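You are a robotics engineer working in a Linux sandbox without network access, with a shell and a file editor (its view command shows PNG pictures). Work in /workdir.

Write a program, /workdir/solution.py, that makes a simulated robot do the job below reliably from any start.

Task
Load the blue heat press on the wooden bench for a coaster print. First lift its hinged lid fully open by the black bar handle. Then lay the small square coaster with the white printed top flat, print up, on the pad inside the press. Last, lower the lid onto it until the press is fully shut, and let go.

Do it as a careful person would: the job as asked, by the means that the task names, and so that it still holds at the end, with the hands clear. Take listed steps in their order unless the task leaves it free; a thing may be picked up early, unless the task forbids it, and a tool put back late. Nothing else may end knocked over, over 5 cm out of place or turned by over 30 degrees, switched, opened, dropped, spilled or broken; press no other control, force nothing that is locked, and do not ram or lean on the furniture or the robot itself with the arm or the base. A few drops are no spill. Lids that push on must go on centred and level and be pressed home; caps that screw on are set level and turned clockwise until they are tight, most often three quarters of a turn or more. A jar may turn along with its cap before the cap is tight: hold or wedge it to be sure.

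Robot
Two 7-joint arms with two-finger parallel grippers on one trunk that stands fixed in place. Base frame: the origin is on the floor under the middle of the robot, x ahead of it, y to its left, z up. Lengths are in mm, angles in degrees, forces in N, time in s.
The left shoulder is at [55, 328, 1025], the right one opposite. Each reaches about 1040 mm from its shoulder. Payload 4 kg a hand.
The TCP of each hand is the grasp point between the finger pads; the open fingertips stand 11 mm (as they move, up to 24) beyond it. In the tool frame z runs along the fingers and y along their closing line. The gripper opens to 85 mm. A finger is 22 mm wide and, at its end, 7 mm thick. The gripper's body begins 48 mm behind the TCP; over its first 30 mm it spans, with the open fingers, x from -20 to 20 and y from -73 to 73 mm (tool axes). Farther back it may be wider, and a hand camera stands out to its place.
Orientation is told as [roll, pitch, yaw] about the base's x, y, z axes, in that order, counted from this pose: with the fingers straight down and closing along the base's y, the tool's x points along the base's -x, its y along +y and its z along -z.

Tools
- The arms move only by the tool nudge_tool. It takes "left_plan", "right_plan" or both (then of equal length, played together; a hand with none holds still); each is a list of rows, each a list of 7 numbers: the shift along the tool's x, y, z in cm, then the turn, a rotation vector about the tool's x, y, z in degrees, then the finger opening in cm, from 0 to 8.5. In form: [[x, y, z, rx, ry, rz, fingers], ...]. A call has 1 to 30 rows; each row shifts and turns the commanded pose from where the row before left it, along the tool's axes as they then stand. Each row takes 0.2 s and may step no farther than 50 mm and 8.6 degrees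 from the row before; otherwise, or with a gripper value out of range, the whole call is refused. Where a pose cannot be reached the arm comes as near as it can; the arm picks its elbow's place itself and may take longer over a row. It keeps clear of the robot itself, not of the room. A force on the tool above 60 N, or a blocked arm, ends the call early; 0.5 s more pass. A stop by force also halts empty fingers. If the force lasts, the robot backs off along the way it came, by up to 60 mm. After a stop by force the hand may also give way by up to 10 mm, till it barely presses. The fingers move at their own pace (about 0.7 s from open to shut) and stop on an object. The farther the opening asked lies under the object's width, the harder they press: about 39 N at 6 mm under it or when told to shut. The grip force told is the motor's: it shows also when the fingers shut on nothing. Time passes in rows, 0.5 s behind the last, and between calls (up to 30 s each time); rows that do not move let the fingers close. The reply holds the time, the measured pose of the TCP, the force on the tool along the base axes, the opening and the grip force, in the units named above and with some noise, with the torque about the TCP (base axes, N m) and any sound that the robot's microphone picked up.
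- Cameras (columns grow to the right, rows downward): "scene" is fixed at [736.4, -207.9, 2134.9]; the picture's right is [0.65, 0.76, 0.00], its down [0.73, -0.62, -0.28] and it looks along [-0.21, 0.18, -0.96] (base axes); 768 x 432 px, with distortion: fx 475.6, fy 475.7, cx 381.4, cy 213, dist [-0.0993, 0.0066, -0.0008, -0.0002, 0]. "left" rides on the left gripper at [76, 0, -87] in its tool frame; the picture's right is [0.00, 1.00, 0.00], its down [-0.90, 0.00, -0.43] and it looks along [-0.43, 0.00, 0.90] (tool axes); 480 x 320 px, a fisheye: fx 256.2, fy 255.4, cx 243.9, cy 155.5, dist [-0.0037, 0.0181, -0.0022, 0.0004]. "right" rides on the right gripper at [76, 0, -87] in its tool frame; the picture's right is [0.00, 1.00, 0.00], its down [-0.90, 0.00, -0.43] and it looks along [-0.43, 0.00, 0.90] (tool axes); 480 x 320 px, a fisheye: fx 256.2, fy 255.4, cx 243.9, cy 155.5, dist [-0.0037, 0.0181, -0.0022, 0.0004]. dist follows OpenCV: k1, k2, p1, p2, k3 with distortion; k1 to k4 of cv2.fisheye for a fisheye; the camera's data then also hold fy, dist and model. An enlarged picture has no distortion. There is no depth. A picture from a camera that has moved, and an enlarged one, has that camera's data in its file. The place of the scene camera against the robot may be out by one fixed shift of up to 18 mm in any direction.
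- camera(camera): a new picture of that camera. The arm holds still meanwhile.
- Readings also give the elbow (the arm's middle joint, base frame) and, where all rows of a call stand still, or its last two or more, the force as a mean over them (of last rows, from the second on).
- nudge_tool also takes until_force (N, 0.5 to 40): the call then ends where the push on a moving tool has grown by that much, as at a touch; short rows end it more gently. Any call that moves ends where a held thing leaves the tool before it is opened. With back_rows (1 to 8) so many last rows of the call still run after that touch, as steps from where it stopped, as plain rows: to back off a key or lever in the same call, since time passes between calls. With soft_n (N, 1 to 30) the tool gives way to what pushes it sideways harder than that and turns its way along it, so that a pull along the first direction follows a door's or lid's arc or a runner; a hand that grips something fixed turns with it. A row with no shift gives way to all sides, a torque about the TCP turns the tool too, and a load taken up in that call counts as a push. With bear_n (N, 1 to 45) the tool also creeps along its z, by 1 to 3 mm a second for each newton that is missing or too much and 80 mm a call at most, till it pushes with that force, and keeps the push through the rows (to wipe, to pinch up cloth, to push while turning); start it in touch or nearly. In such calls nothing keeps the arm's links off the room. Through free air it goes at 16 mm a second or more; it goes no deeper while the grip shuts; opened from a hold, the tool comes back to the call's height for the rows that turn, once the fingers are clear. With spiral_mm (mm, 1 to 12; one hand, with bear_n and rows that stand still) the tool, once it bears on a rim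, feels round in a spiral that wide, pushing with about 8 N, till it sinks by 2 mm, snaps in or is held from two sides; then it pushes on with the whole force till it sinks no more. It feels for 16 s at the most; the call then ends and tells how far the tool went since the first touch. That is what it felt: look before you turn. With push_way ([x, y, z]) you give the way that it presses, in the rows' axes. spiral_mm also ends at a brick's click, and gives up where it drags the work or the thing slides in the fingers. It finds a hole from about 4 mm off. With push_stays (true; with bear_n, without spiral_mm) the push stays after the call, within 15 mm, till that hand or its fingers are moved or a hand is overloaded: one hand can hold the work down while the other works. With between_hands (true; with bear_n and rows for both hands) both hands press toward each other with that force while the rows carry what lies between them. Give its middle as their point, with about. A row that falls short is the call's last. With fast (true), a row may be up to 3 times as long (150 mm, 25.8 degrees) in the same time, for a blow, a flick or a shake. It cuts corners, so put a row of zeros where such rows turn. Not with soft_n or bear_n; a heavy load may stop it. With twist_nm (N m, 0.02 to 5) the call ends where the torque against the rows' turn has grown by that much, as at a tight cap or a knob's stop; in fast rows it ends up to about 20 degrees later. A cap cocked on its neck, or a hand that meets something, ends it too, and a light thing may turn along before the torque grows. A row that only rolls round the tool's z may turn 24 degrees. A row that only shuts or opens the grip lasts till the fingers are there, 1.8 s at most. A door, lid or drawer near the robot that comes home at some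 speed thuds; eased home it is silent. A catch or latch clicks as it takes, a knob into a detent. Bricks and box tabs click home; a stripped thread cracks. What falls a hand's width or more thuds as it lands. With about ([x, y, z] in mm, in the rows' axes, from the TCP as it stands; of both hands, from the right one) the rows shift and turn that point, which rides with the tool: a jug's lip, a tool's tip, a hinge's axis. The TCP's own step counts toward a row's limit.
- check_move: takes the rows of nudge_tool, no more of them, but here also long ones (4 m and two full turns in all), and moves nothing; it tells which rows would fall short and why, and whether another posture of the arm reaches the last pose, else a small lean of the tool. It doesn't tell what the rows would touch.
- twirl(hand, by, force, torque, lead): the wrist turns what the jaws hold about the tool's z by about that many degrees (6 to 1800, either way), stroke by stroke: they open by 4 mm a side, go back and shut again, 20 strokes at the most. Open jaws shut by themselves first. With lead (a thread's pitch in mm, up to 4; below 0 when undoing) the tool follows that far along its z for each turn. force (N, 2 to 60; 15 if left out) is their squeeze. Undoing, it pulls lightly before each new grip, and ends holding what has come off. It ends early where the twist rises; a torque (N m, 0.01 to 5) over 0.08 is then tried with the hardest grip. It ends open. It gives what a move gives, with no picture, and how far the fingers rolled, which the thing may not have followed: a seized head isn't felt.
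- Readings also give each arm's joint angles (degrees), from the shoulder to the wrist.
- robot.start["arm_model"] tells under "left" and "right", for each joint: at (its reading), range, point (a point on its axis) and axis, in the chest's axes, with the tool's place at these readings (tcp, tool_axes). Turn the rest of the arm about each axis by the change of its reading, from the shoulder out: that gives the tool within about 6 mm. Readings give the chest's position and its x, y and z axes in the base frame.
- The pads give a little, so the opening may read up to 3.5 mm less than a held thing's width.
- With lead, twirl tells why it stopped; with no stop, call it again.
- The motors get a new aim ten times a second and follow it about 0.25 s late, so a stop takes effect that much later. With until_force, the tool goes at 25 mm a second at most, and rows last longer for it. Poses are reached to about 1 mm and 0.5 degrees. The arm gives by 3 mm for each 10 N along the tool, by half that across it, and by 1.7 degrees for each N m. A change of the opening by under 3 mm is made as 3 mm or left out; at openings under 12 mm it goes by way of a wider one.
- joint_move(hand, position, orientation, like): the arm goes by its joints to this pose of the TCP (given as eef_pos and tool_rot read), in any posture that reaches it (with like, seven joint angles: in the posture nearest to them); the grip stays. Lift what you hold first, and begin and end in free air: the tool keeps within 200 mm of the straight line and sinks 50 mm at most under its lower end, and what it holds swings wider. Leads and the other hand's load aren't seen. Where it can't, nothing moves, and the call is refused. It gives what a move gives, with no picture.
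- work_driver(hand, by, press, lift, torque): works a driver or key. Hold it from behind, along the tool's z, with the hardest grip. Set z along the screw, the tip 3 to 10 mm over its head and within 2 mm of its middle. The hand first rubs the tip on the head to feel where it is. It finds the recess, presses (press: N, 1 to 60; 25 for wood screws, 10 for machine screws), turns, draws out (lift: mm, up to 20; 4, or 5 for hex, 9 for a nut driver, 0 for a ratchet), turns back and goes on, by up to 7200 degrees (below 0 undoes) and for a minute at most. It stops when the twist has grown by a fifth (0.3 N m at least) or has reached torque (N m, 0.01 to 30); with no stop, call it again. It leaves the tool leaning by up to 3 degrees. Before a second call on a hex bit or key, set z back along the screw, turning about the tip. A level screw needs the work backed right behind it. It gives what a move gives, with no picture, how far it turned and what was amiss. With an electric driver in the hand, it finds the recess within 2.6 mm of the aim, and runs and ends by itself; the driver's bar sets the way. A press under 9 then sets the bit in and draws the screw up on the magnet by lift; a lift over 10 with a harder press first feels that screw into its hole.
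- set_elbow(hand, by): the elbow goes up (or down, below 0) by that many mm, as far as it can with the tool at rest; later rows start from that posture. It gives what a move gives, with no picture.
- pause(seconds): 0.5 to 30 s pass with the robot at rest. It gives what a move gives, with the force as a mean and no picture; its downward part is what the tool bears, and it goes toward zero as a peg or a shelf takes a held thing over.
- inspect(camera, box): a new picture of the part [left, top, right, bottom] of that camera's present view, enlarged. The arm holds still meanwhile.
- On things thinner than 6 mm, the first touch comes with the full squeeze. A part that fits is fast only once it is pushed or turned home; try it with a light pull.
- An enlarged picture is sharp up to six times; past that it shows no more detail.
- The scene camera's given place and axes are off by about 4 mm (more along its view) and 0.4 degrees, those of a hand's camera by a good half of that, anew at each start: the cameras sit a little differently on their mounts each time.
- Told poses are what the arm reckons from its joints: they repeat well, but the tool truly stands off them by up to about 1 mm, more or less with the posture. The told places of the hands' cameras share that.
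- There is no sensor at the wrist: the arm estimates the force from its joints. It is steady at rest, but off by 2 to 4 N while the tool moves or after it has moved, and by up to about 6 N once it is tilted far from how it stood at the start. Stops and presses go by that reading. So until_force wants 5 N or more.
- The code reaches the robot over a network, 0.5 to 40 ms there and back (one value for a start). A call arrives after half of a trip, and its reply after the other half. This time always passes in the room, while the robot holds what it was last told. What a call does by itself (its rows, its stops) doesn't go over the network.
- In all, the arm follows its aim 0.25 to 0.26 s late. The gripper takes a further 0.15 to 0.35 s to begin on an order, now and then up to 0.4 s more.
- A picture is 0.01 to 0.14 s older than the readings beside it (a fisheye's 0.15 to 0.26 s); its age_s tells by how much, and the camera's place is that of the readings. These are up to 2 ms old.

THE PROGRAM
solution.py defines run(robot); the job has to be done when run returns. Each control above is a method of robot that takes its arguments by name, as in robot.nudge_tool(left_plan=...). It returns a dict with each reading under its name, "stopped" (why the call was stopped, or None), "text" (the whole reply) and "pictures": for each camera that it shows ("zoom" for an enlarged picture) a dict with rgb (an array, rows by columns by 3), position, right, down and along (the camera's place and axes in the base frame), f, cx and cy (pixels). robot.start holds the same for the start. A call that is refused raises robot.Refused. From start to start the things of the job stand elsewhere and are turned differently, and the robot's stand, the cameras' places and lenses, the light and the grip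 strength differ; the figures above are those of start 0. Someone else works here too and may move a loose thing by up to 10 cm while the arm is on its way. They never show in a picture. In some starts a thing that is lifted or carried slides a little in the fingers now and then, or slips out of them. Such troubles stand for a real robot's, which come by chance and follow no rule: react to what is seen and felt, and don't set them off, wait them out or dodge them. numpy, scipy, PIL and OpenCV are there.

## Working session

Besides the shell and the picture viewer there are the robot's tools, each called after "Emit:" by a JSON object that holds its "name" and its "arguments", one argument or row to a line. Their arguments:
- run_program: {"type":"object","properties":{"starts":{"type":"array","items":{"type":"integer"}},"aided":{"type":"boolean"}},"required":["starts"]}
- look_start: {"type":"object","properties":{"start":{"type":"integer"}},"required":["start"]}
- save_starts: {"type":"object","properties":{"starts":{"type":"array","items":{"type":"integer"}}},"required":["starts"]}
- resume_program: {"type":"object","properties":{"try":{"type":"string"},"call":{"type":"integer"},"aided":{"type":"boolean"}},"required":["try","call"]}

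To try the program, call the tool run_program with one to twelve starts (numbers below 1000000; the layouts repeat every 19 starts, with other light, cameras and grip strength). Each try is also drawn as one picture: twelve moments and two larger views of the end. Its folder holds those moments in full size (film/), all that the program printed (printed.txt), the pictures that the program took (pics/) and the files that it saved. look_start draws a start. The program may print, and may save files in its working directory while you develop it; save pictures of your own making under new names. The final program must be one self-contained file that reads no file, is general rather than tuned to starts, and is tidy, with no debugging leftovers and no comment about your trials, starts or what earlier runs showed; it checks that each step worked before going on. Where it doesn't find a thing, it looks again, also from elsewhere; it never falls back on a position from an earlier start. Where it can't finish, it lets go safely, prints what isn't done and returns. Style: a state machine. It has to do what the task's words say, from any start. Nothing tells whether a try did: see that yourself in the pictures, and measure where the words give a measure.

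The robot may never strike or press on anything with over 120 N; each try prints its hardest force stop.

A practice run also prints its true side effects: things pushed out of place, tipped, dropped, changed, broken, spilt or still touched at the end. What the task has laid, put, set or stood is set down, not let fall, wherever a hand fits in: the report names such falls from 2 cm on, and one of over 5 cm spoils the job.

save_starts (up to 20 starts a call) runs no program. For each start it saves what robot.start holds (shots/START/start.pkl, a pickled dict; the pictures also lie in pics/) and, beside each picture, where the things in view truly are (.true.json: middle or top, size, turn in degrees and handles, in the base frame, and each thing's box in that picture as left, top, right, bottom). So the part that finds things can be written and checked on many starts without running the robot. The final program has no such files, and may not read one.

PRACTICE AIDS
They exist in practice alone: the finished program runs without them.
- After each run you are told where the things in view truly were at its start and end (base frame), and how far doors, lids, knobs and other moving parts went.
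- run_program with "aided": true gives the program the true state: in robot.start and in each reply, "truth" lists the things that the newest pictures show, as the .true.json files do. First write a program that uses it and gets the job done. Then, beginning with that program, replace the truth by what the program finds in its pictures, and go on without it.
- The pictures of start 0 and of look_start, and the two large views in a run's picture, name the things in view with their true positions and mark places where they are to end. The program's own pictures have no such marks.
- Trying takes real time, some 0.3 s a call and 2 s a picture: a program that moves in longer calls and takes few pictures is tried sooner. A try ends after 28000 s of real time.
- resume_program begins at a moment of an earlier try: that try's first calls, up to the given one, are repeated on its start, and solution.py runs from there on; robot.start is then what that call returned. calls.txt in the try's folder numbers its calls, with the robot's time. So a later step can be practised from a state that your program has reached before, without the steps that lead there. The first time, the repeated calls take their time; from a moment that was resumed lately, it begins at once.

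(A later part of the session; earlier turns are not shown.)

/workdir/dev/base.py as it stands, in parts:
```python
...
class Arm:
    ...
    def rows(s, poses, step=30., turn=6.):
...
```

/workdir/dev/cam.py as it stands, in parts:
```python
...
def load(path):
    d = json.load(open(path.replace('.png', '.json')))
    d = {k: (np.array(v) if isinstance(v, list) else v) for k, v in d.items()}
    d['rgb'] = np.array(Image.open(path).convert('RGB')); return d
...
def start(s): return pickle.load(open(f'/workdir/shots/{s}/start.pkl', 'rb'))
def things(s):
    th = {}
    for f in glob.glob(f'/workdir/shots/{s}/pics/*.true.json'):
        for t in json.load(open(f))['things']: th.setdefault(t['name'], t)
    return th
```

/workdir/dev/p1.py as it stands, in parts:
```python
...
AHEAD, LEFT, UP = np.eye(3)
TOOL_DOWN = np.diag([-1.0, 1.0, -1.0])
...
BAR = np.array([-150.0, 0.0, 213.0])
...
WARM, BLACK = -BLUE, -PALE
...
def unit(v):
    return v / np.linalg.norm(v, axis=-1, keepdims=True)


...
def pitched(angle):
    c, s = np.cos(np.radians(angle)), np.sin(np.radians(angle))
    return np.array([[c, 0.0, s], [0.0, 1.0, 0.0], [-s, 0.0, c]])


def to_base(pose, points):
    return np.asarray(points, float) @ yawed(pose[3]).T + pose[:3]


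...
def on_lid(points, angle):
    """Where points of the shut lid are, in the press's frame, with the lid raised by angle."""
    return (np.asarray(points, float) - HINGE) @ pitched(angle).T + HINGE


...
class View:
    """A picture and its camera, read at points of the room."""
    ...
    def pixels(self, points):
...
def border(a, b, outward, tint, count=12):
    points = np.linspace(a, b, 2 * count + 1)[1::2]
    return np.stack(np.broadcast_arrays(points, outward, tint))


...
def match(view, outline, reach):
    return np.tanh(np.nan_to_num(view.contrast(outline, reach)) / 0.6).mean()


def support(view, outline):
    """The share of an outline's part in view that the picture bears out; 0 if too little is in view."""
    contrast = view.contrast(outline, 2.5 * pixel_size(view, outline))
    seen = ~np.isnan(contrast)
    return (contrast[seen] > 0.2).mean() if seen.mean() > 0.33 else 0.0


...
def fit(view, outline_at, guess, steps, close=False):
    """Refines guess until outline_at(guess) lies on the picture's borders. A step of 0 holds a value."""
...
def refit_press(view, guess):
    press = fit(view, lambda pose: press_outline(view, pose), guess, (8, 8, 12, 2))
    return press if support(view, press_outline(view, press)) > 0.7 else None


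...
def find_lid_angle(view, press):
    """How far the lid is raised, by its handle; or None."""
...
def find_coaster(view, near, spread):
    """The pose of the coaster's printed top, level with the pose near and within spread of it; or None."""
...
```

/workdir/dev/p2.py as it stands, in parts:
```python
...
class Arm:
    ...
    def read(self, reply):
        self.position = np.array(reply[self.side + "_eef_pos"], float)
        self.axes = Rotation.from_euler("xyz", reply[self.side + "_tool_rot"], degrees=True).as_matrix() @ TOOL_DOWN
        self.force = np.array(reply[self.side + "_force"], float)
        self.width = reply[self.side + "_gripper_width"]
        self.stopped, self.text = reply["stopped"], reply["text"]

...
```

View /tmp/m.png

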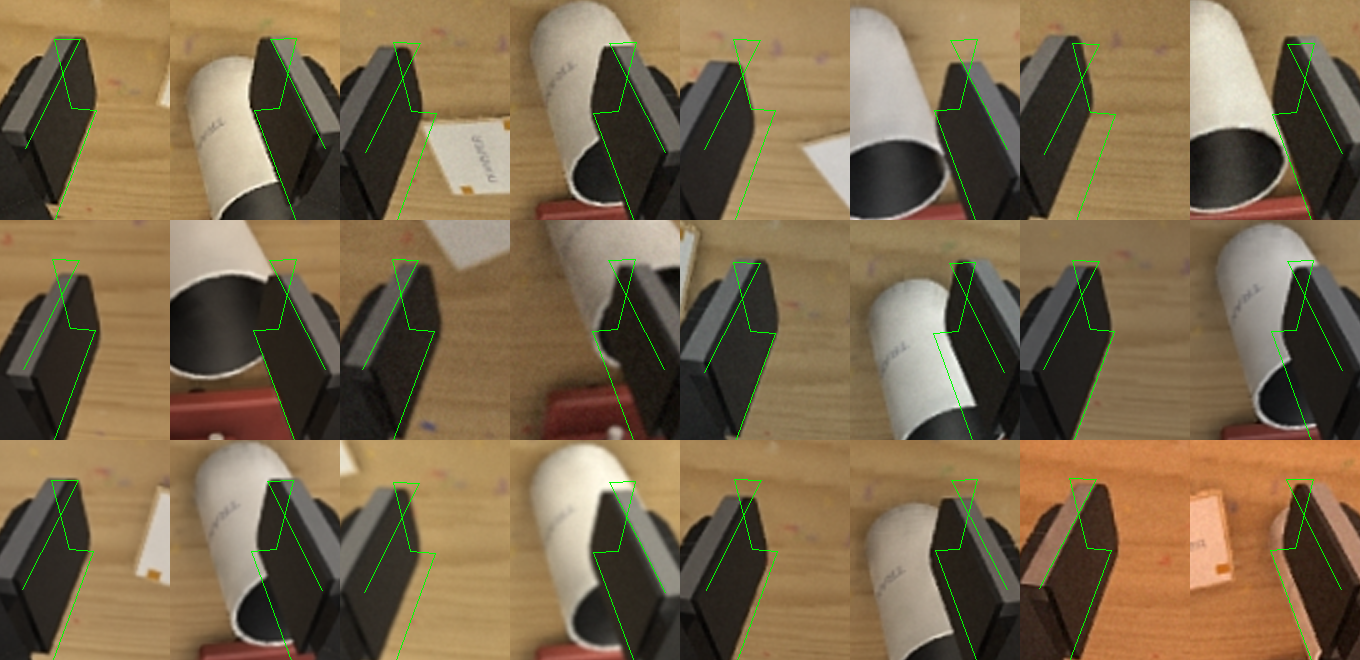

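```bash
cd /workdir; cat /tmp/t1.py | head -40; cat > /tmp/f2.py <<'E'
import sys; sys.path.insert(0,'/workdir/dev')
import numpy as np, cam, cv2
exec(open('dev/p1.py').read()); exec(open('dev/p2.py').read())
def fingers(w, tip=10.0, th=7.0):
    parts=[]
    for side in (1,-1):
        i,o=side*w/2, side*(w/2+th)
        parts+= [border((-11,i,-20),(-11,i,4),unit(np.array([-.5,-side,0])),BLACK,6), border((11,o,-12),(11,o,6),unit(np.array([.5,side,0])),BLACK,5),
                 border((8,i,tip),(-8,i,tip),unit(np.array([0,-side,0.])),BLACK,4), border((9,i+side*1.5,tip),(9,o-side*1.5,tip),unit(np.array([1,0,1.])),BLACK,5)]
    return np.hstack(parts)
ims=[];rows=[]
for s in range(19):
    S=cam.start(s); T=cam.things(s)
    for side in ('left','right'):
        A=Rotation.from_euler("xyz", S[side+"_tool_rot"], degrees=True).as_matrix() @ TOOL_DOWN; P=np.array(S[side+'_eef_pos'])
        V=View(S['pictures'][side]); L=V.lens; O=fingers(85.2)
        def at(d): return np.stack([(O[0]+d)@A.T+P,O[1]@A.T,O[2]])
        G=[np.array([x,y,0.]) for x in np.arange(-8,8.1,1) for y in np.arange(-8,8.1,1)]
        g=max(G,key=lambda d:match(V,at(d),(1,2)))
        d=fit(V,at,g,(2,2,3),close=True)
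        out=f'{s} {side} d {d.round(1)} sup {support(V,at(d)):.2f}'
        if side=='left':
            c=np.r_[T['wood coaster']['middle'][:2],905,0]
            f0=find_coaster(View(L,85),c,30)
            V2=View(L,85); V2.eye=V2.eye-A@d; f1=find_coaster(V2,c,30)
            if f0 is not None and f1 is not None: out+=f' err {(f0-c)[:2].round(1)} -> {(f1-c)[:2].round(1)}'
        else:
            c=np.r_[T['heat press']['middle'][:2],900,0]
            f0=refit_press(View(L,85),c); V2=View(L,85); V2.eye=V2.eye-A@d; f1=refit_press(V2,c)
            if f0 is not None and f1 is not None: out+=f' err {(f0-c).round(1)} -> {(f1-c).round(1)}'
        print(out); rows.append(d)
        im=cv2.resize(L['rgb'][...,::-1],None,fx=2,fy=2,interpolation=cv2.INTER_CUBIC)
        for p in (V.pixels(at(d)[0])+.5)*2-.5: cv2.circle(im,tuple(p.round().astype(int)),1,(0,255,0),-1)
        ims.append(np.hstack([im[340:560,230:400],im[340:560,570:740]]))
print(np.mean(rows,0),np.std(rows,0))
cv2.imwrite('/tmp/m.png',np.vstack([np.hstack(ims[i:i+4]) for i in range(0,16,4)]))
E
python3 /tmp/f2.py
```

```text
import sys; sys.path.insert(0,'dev')
import cam, glob, p1, time
from p1 import *
EDGE_OUTLINE=border(-250*LEFT,250*LEFT,-AHEAD,WOOD,60)
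np.set_printoptions(suppress=True,precision=1)
def cerr(c,t): 
    return None if c is None else np.r_[c[:2]-t['centre'][:2], (c[3]-t['yaw']+45)%90-45]
for s in range(19):
    th=cam.things(s); pv=th['heat press lid']['pivot']; pose=np.array([pv[0]-170,pv[1],900,0.])
    v=View(cam.start(s)['pictures']['scene']); t=time.time()
    p=find_press(v); t1=time.time()
    if p is None: print(s,'NO PRESS'); continue
    e=find_bench_edge(v,np.append(to_base(p,[-330,300,0]),p[3]),100)
    c=find_coaster(v,moved(p,[0,300,5]),600)
    print(s,p-pose,round(support(v,press_outline(v,p)),2),'edge',e is not None and (round(e[0]-pose[0]+300,1),round(e[3],1),round(support(v,placed(EDGE_OUTLINE,e)),2)),'coaster',cerr(c,th['wood coaster']), c is not None and round(support(v,placed(PRINT_OUTLINE,c)),2), round(t1-t,1), round(time.time()-t1,1))
for s in (0,2,6,10,13,14):
    th=cam.things(s); pv=th['heat press lid']['pivot']; pose=np.array([pv[0]-170,pv[1],900,0.])
    R=[View(cam.load(x)) for x in sorted(glob.glob(f'runs/010_start{s}/pics/*_right.png'))[1:]]
    L=[View(cam.load(x)) for x in sorted(glob.glob(f'runs/010_start{s}/pics/*_left.png'))[1:]]
    p=find_press(R[0]); p2=refit_press(R[1],p); p3=refit_pad(R[3],p)
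    print(s,p-pose,round(support(R[0],press_outline(R[0],p)),2),p2-pose,round(support(R[1],press_outline(R[1],p2)),2),'pad',p3-pose,round(support(R[3],placed(PAD_OUTLINE,p3)),2))
    print('    angles',[[None if a is None else round(a,1) for a in [find_lid_angle(v,q) for v in R]] for q in (p,p2,pose)])
    e=find_bench_edge(L[1],np.append(to_base(pose,[-310,450,0]),0),40)
    print('    coaster',[cerr(find_coaster(v,moved(pose,[-100,450,5]),300),th['wood coaster']) for v in L+[R[0],R[3]]],'edge',e is not None and (round(e[0]-pose[0]+300,1),round(e[3],1),round(support(L[1],placed(EDGE_OUTLINE,e)),2)))Traceback (most recent call last):
  File "/tmp/f2.py", line 23, in <module>
    c=np.r_[T['wood coaster']['middle'][:2],905,0]
            ~~~~~~~~~~~~~~~~~^^^^^^^^^^
KeyError: 'middle'
```

View /tmp/m.png

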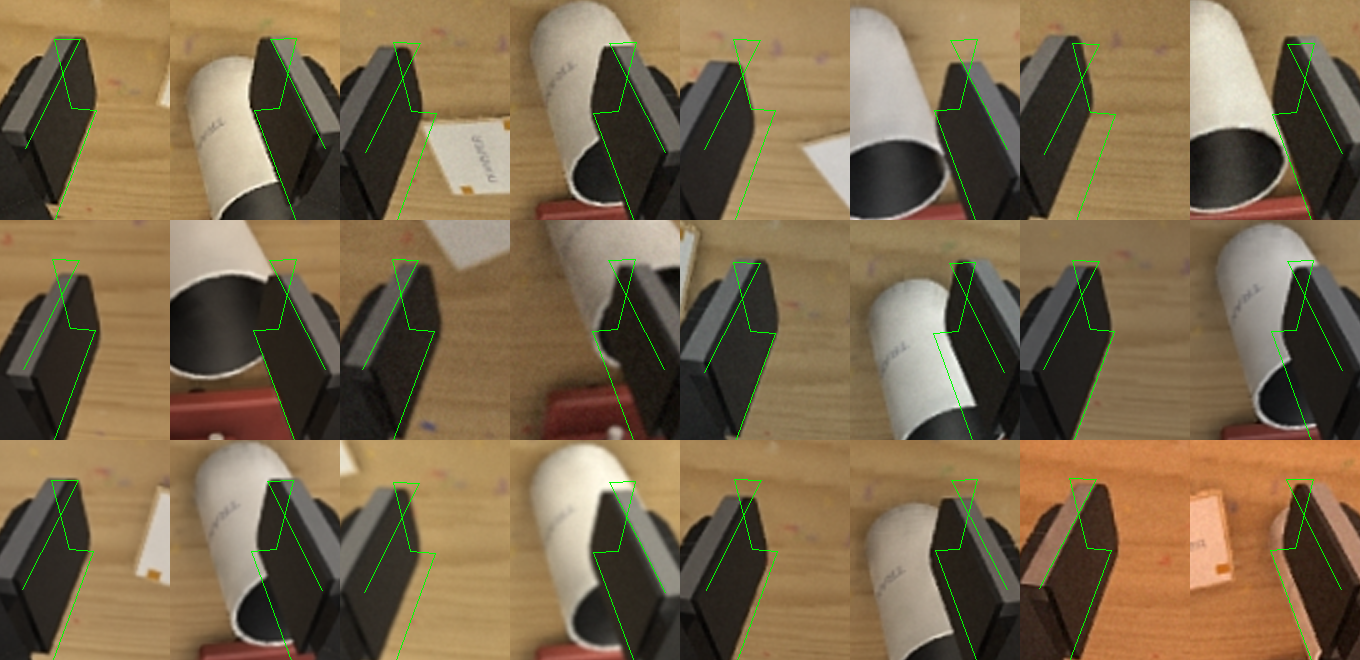

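```bash
cd /workdir; sed -i "s/T\['wood coaster'\]\['middle'\]/T['wood coaster']['centre']/; s/T\['heat press'\]\['middle'\]/T['heat press']['centre']/" /tmp/f2.py; python3 /tmp/f2.py
```

```text
0 left d [-8.6 -0.7  5. ] sup 0.40 err [-3.5 -0.5] -> [-8.2 -0.2]
0 right d [ 5.8  1.8 -3.1] sup 0.53
1 left d [ 3.1 -2.  -1.5] sup 0.65 err [-6.1 -2.3] -> [-4.9  0.1]
1 right d [-2.7 -0.5 -1.6] sup 0.50
2 left d [-4.  -5.2 -1.1] sup 0.60 err [ 1.5 -4.3] -> [-2.2  1.2]
2 right d [6.1 2.2 2.5] sup 0.33
3 left d [ 0.9 -6.  -0.9] sup 0.45 err [-6.5 -6.8] -> [-6.3 -0. ]
3 right d [ 4.5 -1.2  3.3] sup 0.35
4 left d [-1.6  1.3  1.2] sup 0.53 err [ 1.5 -1.3] -> [ 0.7 -3.4]
4 right d [-6.9  0.1  0.7] sup 0.38
5 left d [-7.9  2.6  0.7] sup 0.45 err [-2.6  2.6] -> [-10.1   0. ]
5 right d [-7.5 -3.  -1.4] sup 0.35
6 left d [4.6 2.1 0.9] sup 0.57 err [-2.1 -2.4] -> [ 2.9 -5.2]
6 right d [-6.1 -2.   1.7] sup 0.38
7 left d [ 3.7  1.1 -3.1] sup 0.60 err [-2.6 -0.8] -> [-1.1  2.3]
7 right d [-5.5 -2.8  1.9] sup 0.60
8 left d [ 3.8  0.4 -0.5] sup 0.62 err [-3.4  1. ] -> [0.5 0.5]
8 right d [-6.8 -0.6 -2.5] sup 0.40
9 left d [-6.6 -3.  -0.7] sup 0.47 err [-2.8 -4.4] -> [-9.7 -0.6]
9 right d [4.4 2.5 2.3] sup 0.38
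10 left d [-0.9 -2.  -1.2] sup 0.60 err [ 0.6 -2.1] -> [-2.  -0.1]
10 right d [-4.7 -1.9  5.3] sup 0.53
11 left d [-4.   4.8  6.9] sup 0.53 err [-1.7  2.1] -> [ 0.4 -1.7]Traceback (most recent call last):
  File "/tmp/f2.py", line 28, in <module>
    c=np.r_[T['heat press']['centre'][:2],900,0]
            ~^^^^^^^^^^^^^^
KeyError: 'heat press'
```

View /tmp/m.png

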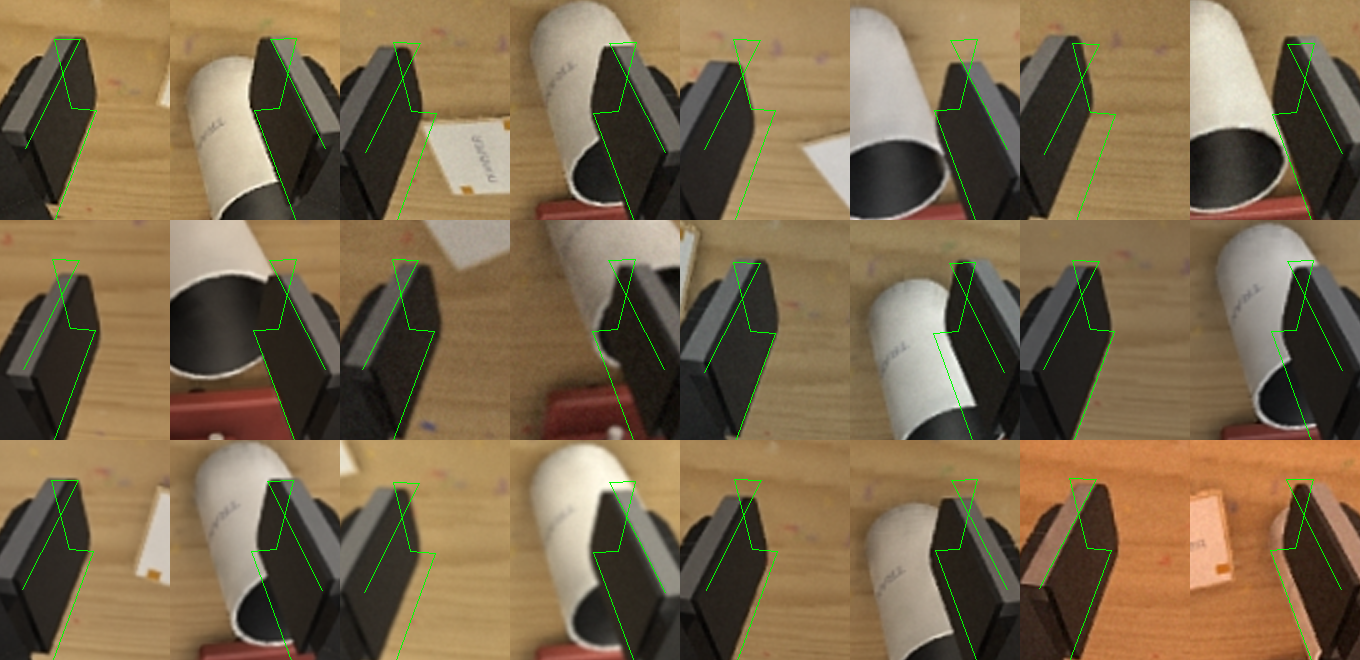

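```bash
cd /workdir; ls runs/017_start3/pics | grep png | head -14 | tr '\n' ' '; python3 - <<'E'
import cv2,glob,numpy as np
ims=[]
for s in (3,6,2):
    fs=sorted(glob.glob(f'runs/017_start{s}/pics/*_right.png'))
    for f in (fs[0],fs[1],fs[2],fs[5]):
        im=cv2.imread(f)[165:300,100:390]; ims.append(cv2.resize(im,None,fx=1.2,fy=1.2,interpolation=cv2.INTER_CUBIC))
cv2.imwrite('/tmp/m.png',np.vstack([np.hstack(ims[i:i+4]) for i in range(0,12,4)]))
E
sed -n '/^shut_lid/,$p' runs/017_start6/log.txt | cut -c1-150;  sed -n '/^measure/,/^check/p' runs/017_start6/log.txt | cut -c1-150
```

```text
000_left.png 000_right.png 000_scene.png 009_right.png 012_right.png 014_right.png 025_right.png 029_right.png 031_left.png 033_left.png 040_left.png 042_left.png 045_left.png 049_left.png shut_lid | t142 r p[479 -180 1251] F[3 1 -4] w85.2 q[-42 -6 -64 81 8 69 -23] 
lid 60.9 | t146 r p[746 -236 1419] F[1 0 -3] w82.5 q[-1 29 -42 27 43 74 22] 
entered | t150 r p[806 -231 1372] F[-10 1 -2] w84.9 q[1 36 -41 25 43 69 24] 
caged | t152 r p[800 -222 1368] F[-31 7 -6] w68.5 q[1 36 -41 25 42 70 25] 
opened | t160 r p[620 -243 1135] F[1 0 -3] w82.5 q[-8 6 -28 113 81 21 -49] 
lid 6.02 | t162 r p[555 -241 1184] F[2 -2 -5] w82.5 q[-8 -7 -27 114 48 22 -19] 
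shut_lid | t162 r p[555 -241 1184] F[2 -2 -5] w82.5 q[-8 -7 -27 114 48 22 -19] 
lid 5.89 | t162 r p[538 -239 1206] F[1 -2 -5] w82.5 q[0 -10 -17 112 31 24 0] 
entered | t166 r p[601 -238 1155] F[1 -1 -6] w82.5 q[-5 1 -23 112 58 17 -25] 
caged | t168 r p[604 -238 1149] F[-2 0 -5] w63.5 q[-5 2 -23 113 60 17 -28] 
near | t174 r p[602 -239 1141] F[0 0 -2] w63.5 q[-4 2 -22 114 66 16 -34] 
     ! t178 heard: click / stopped in row 18 (right hand): the force on the tool changed by as much as was asked; the commanded pose now lies on the r
stop True | t178 r p[596 -239 1114] F[2 0 -2] w63.5 q[-2 4 -20 119 90 15 -58] stopped in row 18 (right hand): the force on the tool changed by as mu
opened | t179 r p[592 -240 1119] F[4 -2 -5] w82.8 q[-2 2 -20 119 86 15 -54] 
lid 0.08 | t181 r p[528 -241 1168] F[1 -1 -3] w82.5 q[4 -10 -15 120 45 18 -15] 
measure_hinge | t32 r p[517 -219 1267] F[1 0 -5] w85.2 q[-2 0 -23 76 12 71 -22] 
open_lid | t35 r p[532 -240 1176] F[0 -1 -3] w82.5 q[-6 -10 -24 118 38 19 -9] 
lid 0.15 | t36 r p[529 -240 1172] F[1 0 -4] w82.5 q[-6 -10 -22 118 37 18 -7] 
entered | t40 r p[593 -239 1123] F[1 0 -3] w82.5 q[-14 3 -33 118 80 16 -48] 
caged | t41 r p[595 -239 1117] F[-5 -2 -5] w63.5 q[-14 4 -33 118 84 16 -52] 
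near | t47 r p[788 -237 1353] F[-4 -1 -7] w63.5 q[-3 30 -36 40 38 61 19] 
     ! t50 stopped in row 14 (right hand): the force on the tool changed by as much as was asked; the commanded pose now lies on the row's line, as fa
stop False | t50 r p[813 -237 1361] F[-2 0 -6] w63.5 q[1 36 -35 27 40 66 24] stopped in row 14 (right hand): the force on the tool changed by as mu
opened | t52 r p[808 -235 1368] F[0 -1 -5] w82.5 q[1 35 -35 26 39 67 24] 
lid 60.1 | t54 r p[746 -236 1419] F[1 -1 -4] w82.8 q[1 28 -36 28 37 72 24] 
check_pad | t56 r p[499 -238 1407] F[1 -1 -3] w82.8 q[-22 -14 -29 76 0 58 31] 
```

View /tmp/m.png

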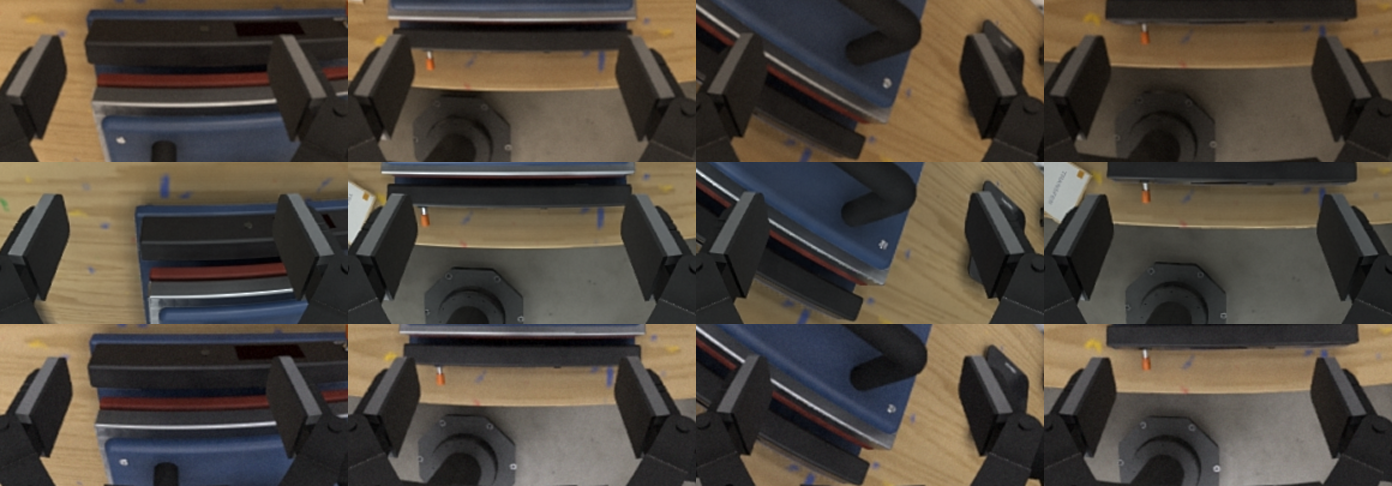

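```bash
cd /workdir; cat > /tmp/f2.py <<'E'
import sys,glob,json; sys.path.insert(0,'/workdir/dev')
import numpy as np, cam, cv2
exec(open('dev/p1.py').read()); exec(open('dev/p2.py').read())
np.set_printoptions(suppress=True,precision=1)
BRIGHT=np.array([1.,0,0])
def fingers(w):
    parts=[]
    for s in (1,-1):
        i,o=s*w/2, s*(w/2+7.5)
        parts+= [border((-11,i,-24),(-11,i,4),-AHEAD,-BRIGHT,8), border((7,i,11),(-7,i,11),UP,-BRIGHT,6),
                 border((11,i,-25),(11,i,5),-AHEAD,BRIGHT,8), border((11,o,-25),(11,o,-10),s*LEFT,BRIGHT,4), border((11,i,-26.5),(11,o,-26.5),-UP,BRIGHT,4),
                 border((9,i,9.5),(9,o,9.5),UP,-BRIGHT,4)]
    return np.hstack(parts)
# the picture's camera in the tool frame
CA=np.array([[0,1,0],[-.902,0,-.431],[-.431,0,.902]]); CP=np.array([75.7,0,-86.3])
def cal(pic,w=85.2):
    V=View(pic); A=V.axes.T@CA; P=V.eye-A@CP; O=fingers(w)
    def at(d): return np.stack([(O[0]+d)@A.T+P,O[1]@A.T,O[2]])
    G=[np.array([x,y,z]) for x in np.arange(-8,8.1,2) for y in np.arange(-8,8.1,1.) for z in (-4,0,4)]
    g=max(G,key=lambda d:match(V,at(d),(1,2,3)))
    d=fit(V,at,g,(3,3,4),close=True)
    return d,support(V,at(d)),V,at,A
if __name__=='__main__':
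  ims=[];rows=[]
  for r in sorted(glob.glob('runs/017_*')+glob.glob('runs/016_*')):
    for side,ks in (('left',(0,1)),('right',(0,1,5))):
        fs=sorted(glob.glob(f'{r}/pics/*_{side}.png')); out=[]
        for k in ks:
            pic=cam.load(fs[k]); d,s,V,at,A=cal(pic); out.append(f'{d} {s:.2f}')
            if k==1:
                rows.append(d); im=cv2.resize(pic['rgb'][...,::-1],None,fx=2,fy=2,interpolation=cv2.INTER_CUBIC)
                for p in (V.pixels(at(d)[0])+.5)*2-.5: cv2.circle(im,tuple(p.round().astype(int)),1,(0,255,0),-1)
                ims.append(np.hstack([im[340:570,210:380],im[340:570,590:760]]))
        print(r[5:],side,' | '.join(out))
  print(np.mean(rows,0),np.std(rows,0))
  cv2.imwrite('/tmp/m.png',np.vstack([np.hstack(ims[i:i+4]) for i in range(0,12,4)]))
E
python3 /tmp/f2.py
```

```text
016_start0 left [ 1.1 -0.3  4.4] 0.81 | [-0.4 -0.4  5.7] 0.78
016_start0 right [ 0.4 -1.4  2.8] 0.66 | [-1.2 -1.7  4.3] 0.82 | [-1.  -1.7  4.3] 0.82
016_start4 left [-2.1  1.   1.2] 0.78 | [-2.3  1.1  1.3] 0.75
016_start4 right [ 0.7 -0.7 -0.6] 0.60 | [ 0.9 -0.5 -0.8] 0.71 | [ 0.9 -0.5 -0.5] 0.85
017_start1 left [ 2.8 -1.7 -2.6] 0.78 | [ 1.3 -2.  -1.1] 0.79
017_start1 right [ 4.5  1.6 -7.3] 0.59 | [ 3.1  1.5 -5.8] 0.85 | [ 3.   1.6 -5.3] 0.97
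017_start10 left [-0.5 -1.4 -1.8] 0.79 | [-2.  -1.5 -0.5] 0.79
017_start10 right [ 1.9  0.  -3. ] 0.60 | [-0.1 -0.3 -1.4] 0.65 | [ 0.1 -0.2 -1.3] 0.85
017_start2 left [ 2.7 -2.1 -8.5] 0.84 | [ 1.2 -2.2 -7.3] 0.76
017_start2 right [-0.2 -1.5  2.5] 0.60 | [-1.8 -1.7  4.1] 0.76 | [-1.6 -1.7  4. ] 0.84
017_start3 left [ 6.2 -3.1 -3.9] 0.85 | [ 5.6 -3.  -3.2] 0.81
017_start3 right [ 1.3 -2.4 -1.8] 0.57 | [-0.1 -2.8 -0.4] 0.69 | [ 0.2 -2.7 -0.7] 0.84
017_start5 left [ 2.   2.6 -0.8] 0.85 | [1.2 2.6 0.2] 0.82
017_start5 right [ 0.1 -3.2 -1.2] 0.62 | [ 0.2 -3.1 -1.3] 0.82 | [-1.9 -3.2  1.8] 0.82
017_start6 left [ 3.4  1.9 -0.6] 0.76 | [2.2 2.2 0.6] 0.81
017_start6 right [ 3.7 -0.6 -2.5] 0.63 | [ 1.7 -0.9 -0.8] 0.75 | [ 1.9 -0.9 -0.8] 0.85
017_start7 left [ 3.5  0.7 -3.2] 0.76 | [ 2.   0.6 -1.9] 0.78
017_start7 right [ 1.1  0.5 -4.8] 0.60 | [-0.2  0.4 -3.5] 0.82 | [-0.1  0.4 -3.5] 0.94
017_start8 left [ 3.9 -0.1 -0.6] 0.76 | [ 2.6 -0.2  0.7] 0.76
017_start8 right [-0.1 -1.8 -0.7] 0.59 | [-1.9 -2.1  1.3] 0.79 | [-1.7 -2.1  1.2] 0.87
017_start9 left [ 2.1 -2.4 -2.9] 0.75 | [ 1.4 -2.6 -2. ] 0.82
017_start9 right [-0.4  0.1  0.4] 0.62 | [-1.4 -0.1  1.4] 0.78 | [-1.6 -0.1  2. ] 0.91
[ 0.5 -0.7 -0.5] [1.9 1.6 3. ]
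```

View /tmp/m.png

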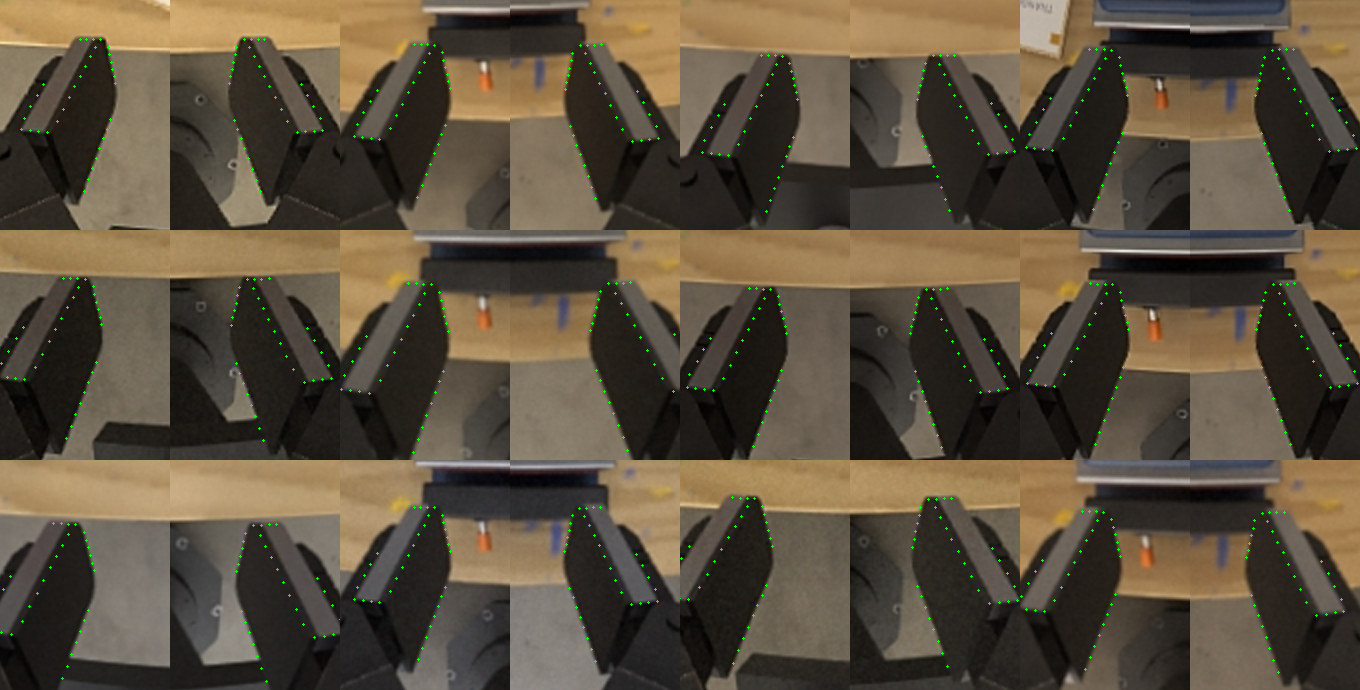

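```bash
cd /workdir; sed -i 's/i,o=s\*w\/2, s\*(w\/2+7.5)/i,j,o=s*w\/2, s*(w\/2+1.3), s*(w\/2+7.3)/; s/border((11,i,-25),(11,i,5),-AHEAD/border((11,j,-25),(11,j,5),-s*LEFT/; s/border((11,i,-26.5)/border((11,j,-26.5)/' /tmp/f2.py; cat > /tmp/f3.py <<'E'
import sys; sys.path.insert(0,'/tmp')
from f2 import *
E={}
def add(k,a,b): E.setdefault(k,[]).append((a,b))
D=[]
for r in sorted(glob.glob('runs/017_*')+glob.glob('runs/016_*')):
    s=int(r.split('start')[-1]); T=cam.things(s); pv=T['heat press lid']['pivot']; pose=np.array([pv[0]-170,pv[1],900,0.]); c=np.r_[T['wood coaster']['centre'][:2],905,0]
    def both(pic,d,w):
        V=View(pic,w); W=View(pic,w); W.eye=W.eye-(W.axes.T@CA)@d; return V,W
    fs=[cam.load(f) for f in sorted(glob.glob(f'{r}/pics/*_left.png'))]
    d0=cal(fs[0])[0]; d=cal(fs[1])[0]; D.append(d); o=f'{s} L {d} {d0-d}'
    for k,w,n in ((0,85,'start'),(1,85,'survey'),(2,0,'inspect')):
        e=[find_coaster(v,c,30) for v in both(fs[k],d,w)]
        if e[0] is not None and e[1] is not None: add(n,*[(x-c)[:2] for x in e]); o+=f' {n} {(e[0]-c)[:2]}>{(e[1]-c)[:2]}'
    print(o)
    fs=[cam.load(f) for f in sorted(glob.glob(f'{r}/pics/*_right.png'))]
    d0=cal(fs[0])[0]; d=cal(fs[5])[0]; D.append(d); o=f'{s} R {d} {d0-d} {cal(fs[1])[0]-d}'
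    for k,n in ((1,'over'),(2,'near')):
        e=[refit_press(v,pose) for v in both(fs[k],d,82)]; add(n,*[(x-pose) for x in e]); o+=f' {n} {e[0]-pose}>{e[1]-pose}'
    a=[find_lid_angle(v,p) for v,p in zip(both(fs[4],d,82),e)]; add('ang',np.array(a[:1])-60,np.array(a[1:])-60)
    b=[(to_base(p,on_lid(BAR,x))-to_base(pose,on_lid(BAR,60)))@pitched(32) for p,x in zip(e,a)]; add('bar',*b)
    print(o)
for k,v in E.items():
    v=np.array(v); print(k,'before',v[:,0].mean(0),v[:,0].std(0),'after',v[:,1].mean(0),v[:,1].std(0))
print(np.mean(D,0),np.std(D,0))
E
python3 /tmp/f3.py
```

```text
0 L [-0.2 -0.3  5.5] [ 0.1  0.  -0.2] start [-3.5 -0.5]>[ 0.6 -0.7] survey [ 3.3 -0.7]>[1.5 0.1] inspect [2.4 0.5]>[1.2 0.1]
0 R [-1.  -1.7  4.2] [-0.1 -0.   0. ] [-0.1  0.1 -0. ] over [ 2.9  3.  -4.   0.2]>[1.1 1.2 0.3 0.2] near [ 0.8  3.4 -2.8  0.3]>[-1.9  2.7  1.   0.3]
4 L [-2.9  1.4  1.7] [ 0.2 -0.1 -0.1] start [ 1.5 -1.3]>[-0.2 -4.3] survey [-2.3 -0.1]>[0.4 0.2] inspect [-2.3 -1.4]>[ 0.3 -0.2]
4 R [ 1.  -0.5 -0.6] [ 0.  -0.1 -0.3] [ 0.1  0.  -0.3] over [ 1.1  2.5  2.8 -0.3]>[ 0.5  1.9  2.  -0.3] near [-1.   2.5  1.7 -0.1]>[-0.6  1.5  1.  -0.1]
1 L [ 1.5 -1.9 -1.2] [-0.   0.  -0.3] start [-6.1 -2.3]>[-6.1 -0.1] survey [4.8 3.7]>[3.3 1.6] inspect [4.3 2.3]>[3.5 0.4]
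1 R [ 3.1  1.6 -5.4] [ 0.2 -0.1 -0.6] [ 0.1 -0.  -0.6] over [ 0.1 -1.2  5.6  0.1]>[ 0.8  0.4 -0.6  0.1] near [-3.   1.4  6.2 -0.1]>[-0.1  0.7  0.5 -0.1]
10 L [-1.8 -1.4 -0.7] [ 0.1 -0.  -0.2] start [ 0.6 -2.1]>[-2.3 -0.6] survey [0.1 1.3]>[ 2.1 -0.1] inspect [ 2.  -0.4]>[ 3.9 -1.9]
10 R [ 0.3 -0.3 -1.6] [-0.1 -0.1  0. ] [-0.2  0.   0.1] over [-0.2  1.   2.5  0.2]>[0.5 0.7 1.1 0.2] near [-1.3  1.7  2.1  0.1]>[0.2 1.4 1.1 0.1]
2 L [ 1.4 -2.1 -7.5] [ 0.1  0.  -0. ] start [ 1.5 -4.3]>[-3.4 -0.4] survey [3.4 6.4]>[2.3 2.4] inspect [2.3 2.8]>[3.2 0.9]
2 R [-1.6 -1.7  4. ] [-0.2 -0.1  0.1] [-0.2 -0.   0.1] over [ 2.1  3.6 -4.   0.4]>[ 1.4  1.8 -0.2  0.4] near [ 1.  -0.  -3.8  0.3]>[-1.1 -0.3  0.2  0.3]
3 L [ 5.8 -2.9 -3.4] [-0.   0.  -0.2] start [-6.5 -6.8]>[-3.4 -0.6] survey [7.8 2.6]>[2.4 1.5] inspect [9.3 3.7]>[4.8 0.7]
3 R [ 0.2 -2.6 -0.7] [-0.1 -0.1  0.1] [-0.2 -0.   0.1] over [-0.8  2.7  1.9 -0.3]>[-0.6  0.1  1.6 -0.3] near [-2.4  2.5  0.7  0.2]>[-1.   0.2  1.7  0.2]
5 L [1.  2.7 0.4] [-0.  -0.1 -0.3] start [-2.6  2.6]>[-1.4 -0.1] survey [ 2.1 -3.6]>[ 1.1 -0.7] inspect [ 1.5 -2.2]>[0.4 0.6]
5 R [-1.6 -3.1  1.8] [ 1.8 -0.  -3.2] [ 1.9  0.  -3.3] over [ 0.3  6.5  3.  -0.1]>[ 0.4  3.4  5.6 -0.1] near [-4.7  2.8 -0.2  0.1]>[-4.4  1.4  3.4  0.1]
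6 L [2.4 2.1 0.4] [ 0.1  0.  -0.3] start [-2.1 -2.4]>[ 0.4 -4.9] survey [ 4.  -1.9]>[1.5 0.5] inspect [ 2.3 -4.1]>[-0.3 -1.9]
6 R [ 2.1 -0.8 -1.1] [-0.1 -0.1  0.2] [-0.1 -0.  -0.1] over [1.4 0.7 4.3 0.2]>[ 0.4 -0.   1.7  0.2] near [-1.2  4.2  1.2  0.8]>[-0.8  2.3 -0.3  0.8]
7 L [ 2.2  0.6 -2.2] [ 0.   0.  -0.1] start [-2.6 -0.8]>[-1.9  2. ] survey [ 3.3 -2.9]>[ 1.4 -0.9] inspect [ 2.  -0.6]>[ 0.6 -0.3]
7 R [-0.1  0.4 -3.5] [-0.1 -0.1 -0.1] [-0.2  0.  -0.1] over [-2.2 -2.   2.6 -0.1]>[ 0.  -1.4 -0.4 -0. ] near [-3.7 -1.5  2.6 -0.2]>[-0.8 -1.3  0.6 -0.2]
8 L [ 2.7 -0.2  0.6] [ 0.1  0.1 -0.3] start [-3.4  1. ]>[0.2 0.8] survey [ 3.8 -1.7]>[ 1.1 -2. ] inspect [3.4 0.5]>[0.5 0.4]
8 R [-1.6 -2.1  1.1] [-0.2 -0.  -0.1] [-0.1 -0.  -0. ] over [-0.2  3.6 -1.4  0.3]>[0.4 1.5 0.5 0.3] near [-1.3  2.5 -1.6  0.3]>[-0.8  1.9  1.   0.2]
9 L [ 1.1 -2.5 -1.8] [ 0.2  0.  -0.4] start [-2.8 -4.4]>[-3.  -0.7] survey [3.2 2.6]>[2.6 0.8] inspect [3.1 3.8]>[1.7 1.1]
9 R [-1.9 -0.1  2.2] [ 0.2 -0.1 -0.5] [ 0.3  0.1 -0.6] over [ 0.3 -0.2 -1.6  0. ]>[ 0.3 -0.5  2.4 -0.2] near [ 0.6  0.2 -0.5  0. ]>[-0.3  1.2  1.7 -0. ]
start before [-2.3 -1.9] [2.6 2.5] after [-1.9 -0.9] [2.  1.9]
survey before [3.1 0.5] [2.4 2.9] after [1.8 0.3] [0.8 1.2]
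inspect before [2.8 0.4] [2.6 2.4] after [ 1.8 -0. ] [1.7 1. ]
over before [0.5 1.8 1.1 0. ] [1.3 2.3 3.1 0.2] after [0.5 0.8 1.3 0. ] [0.5 1.3 1.7 0.2]
near before [-1.5  1.8  0.5  0.2] [1.8 1.6 2.7 0.3] after [-1.1  1.1  1.1  0.2] [1.2 1.1 0.9 0.3]
ang before [0.2] [0.2] after [0.2] [0.2]
bar before [-0.7  2.   0.7] [2.5 1.8 1.9] after [-0.6  1.2  1.4] [1.  1.3 1. ]
[ 0.5 -0.7 -0.4] [2.  1.6 3. ]
```

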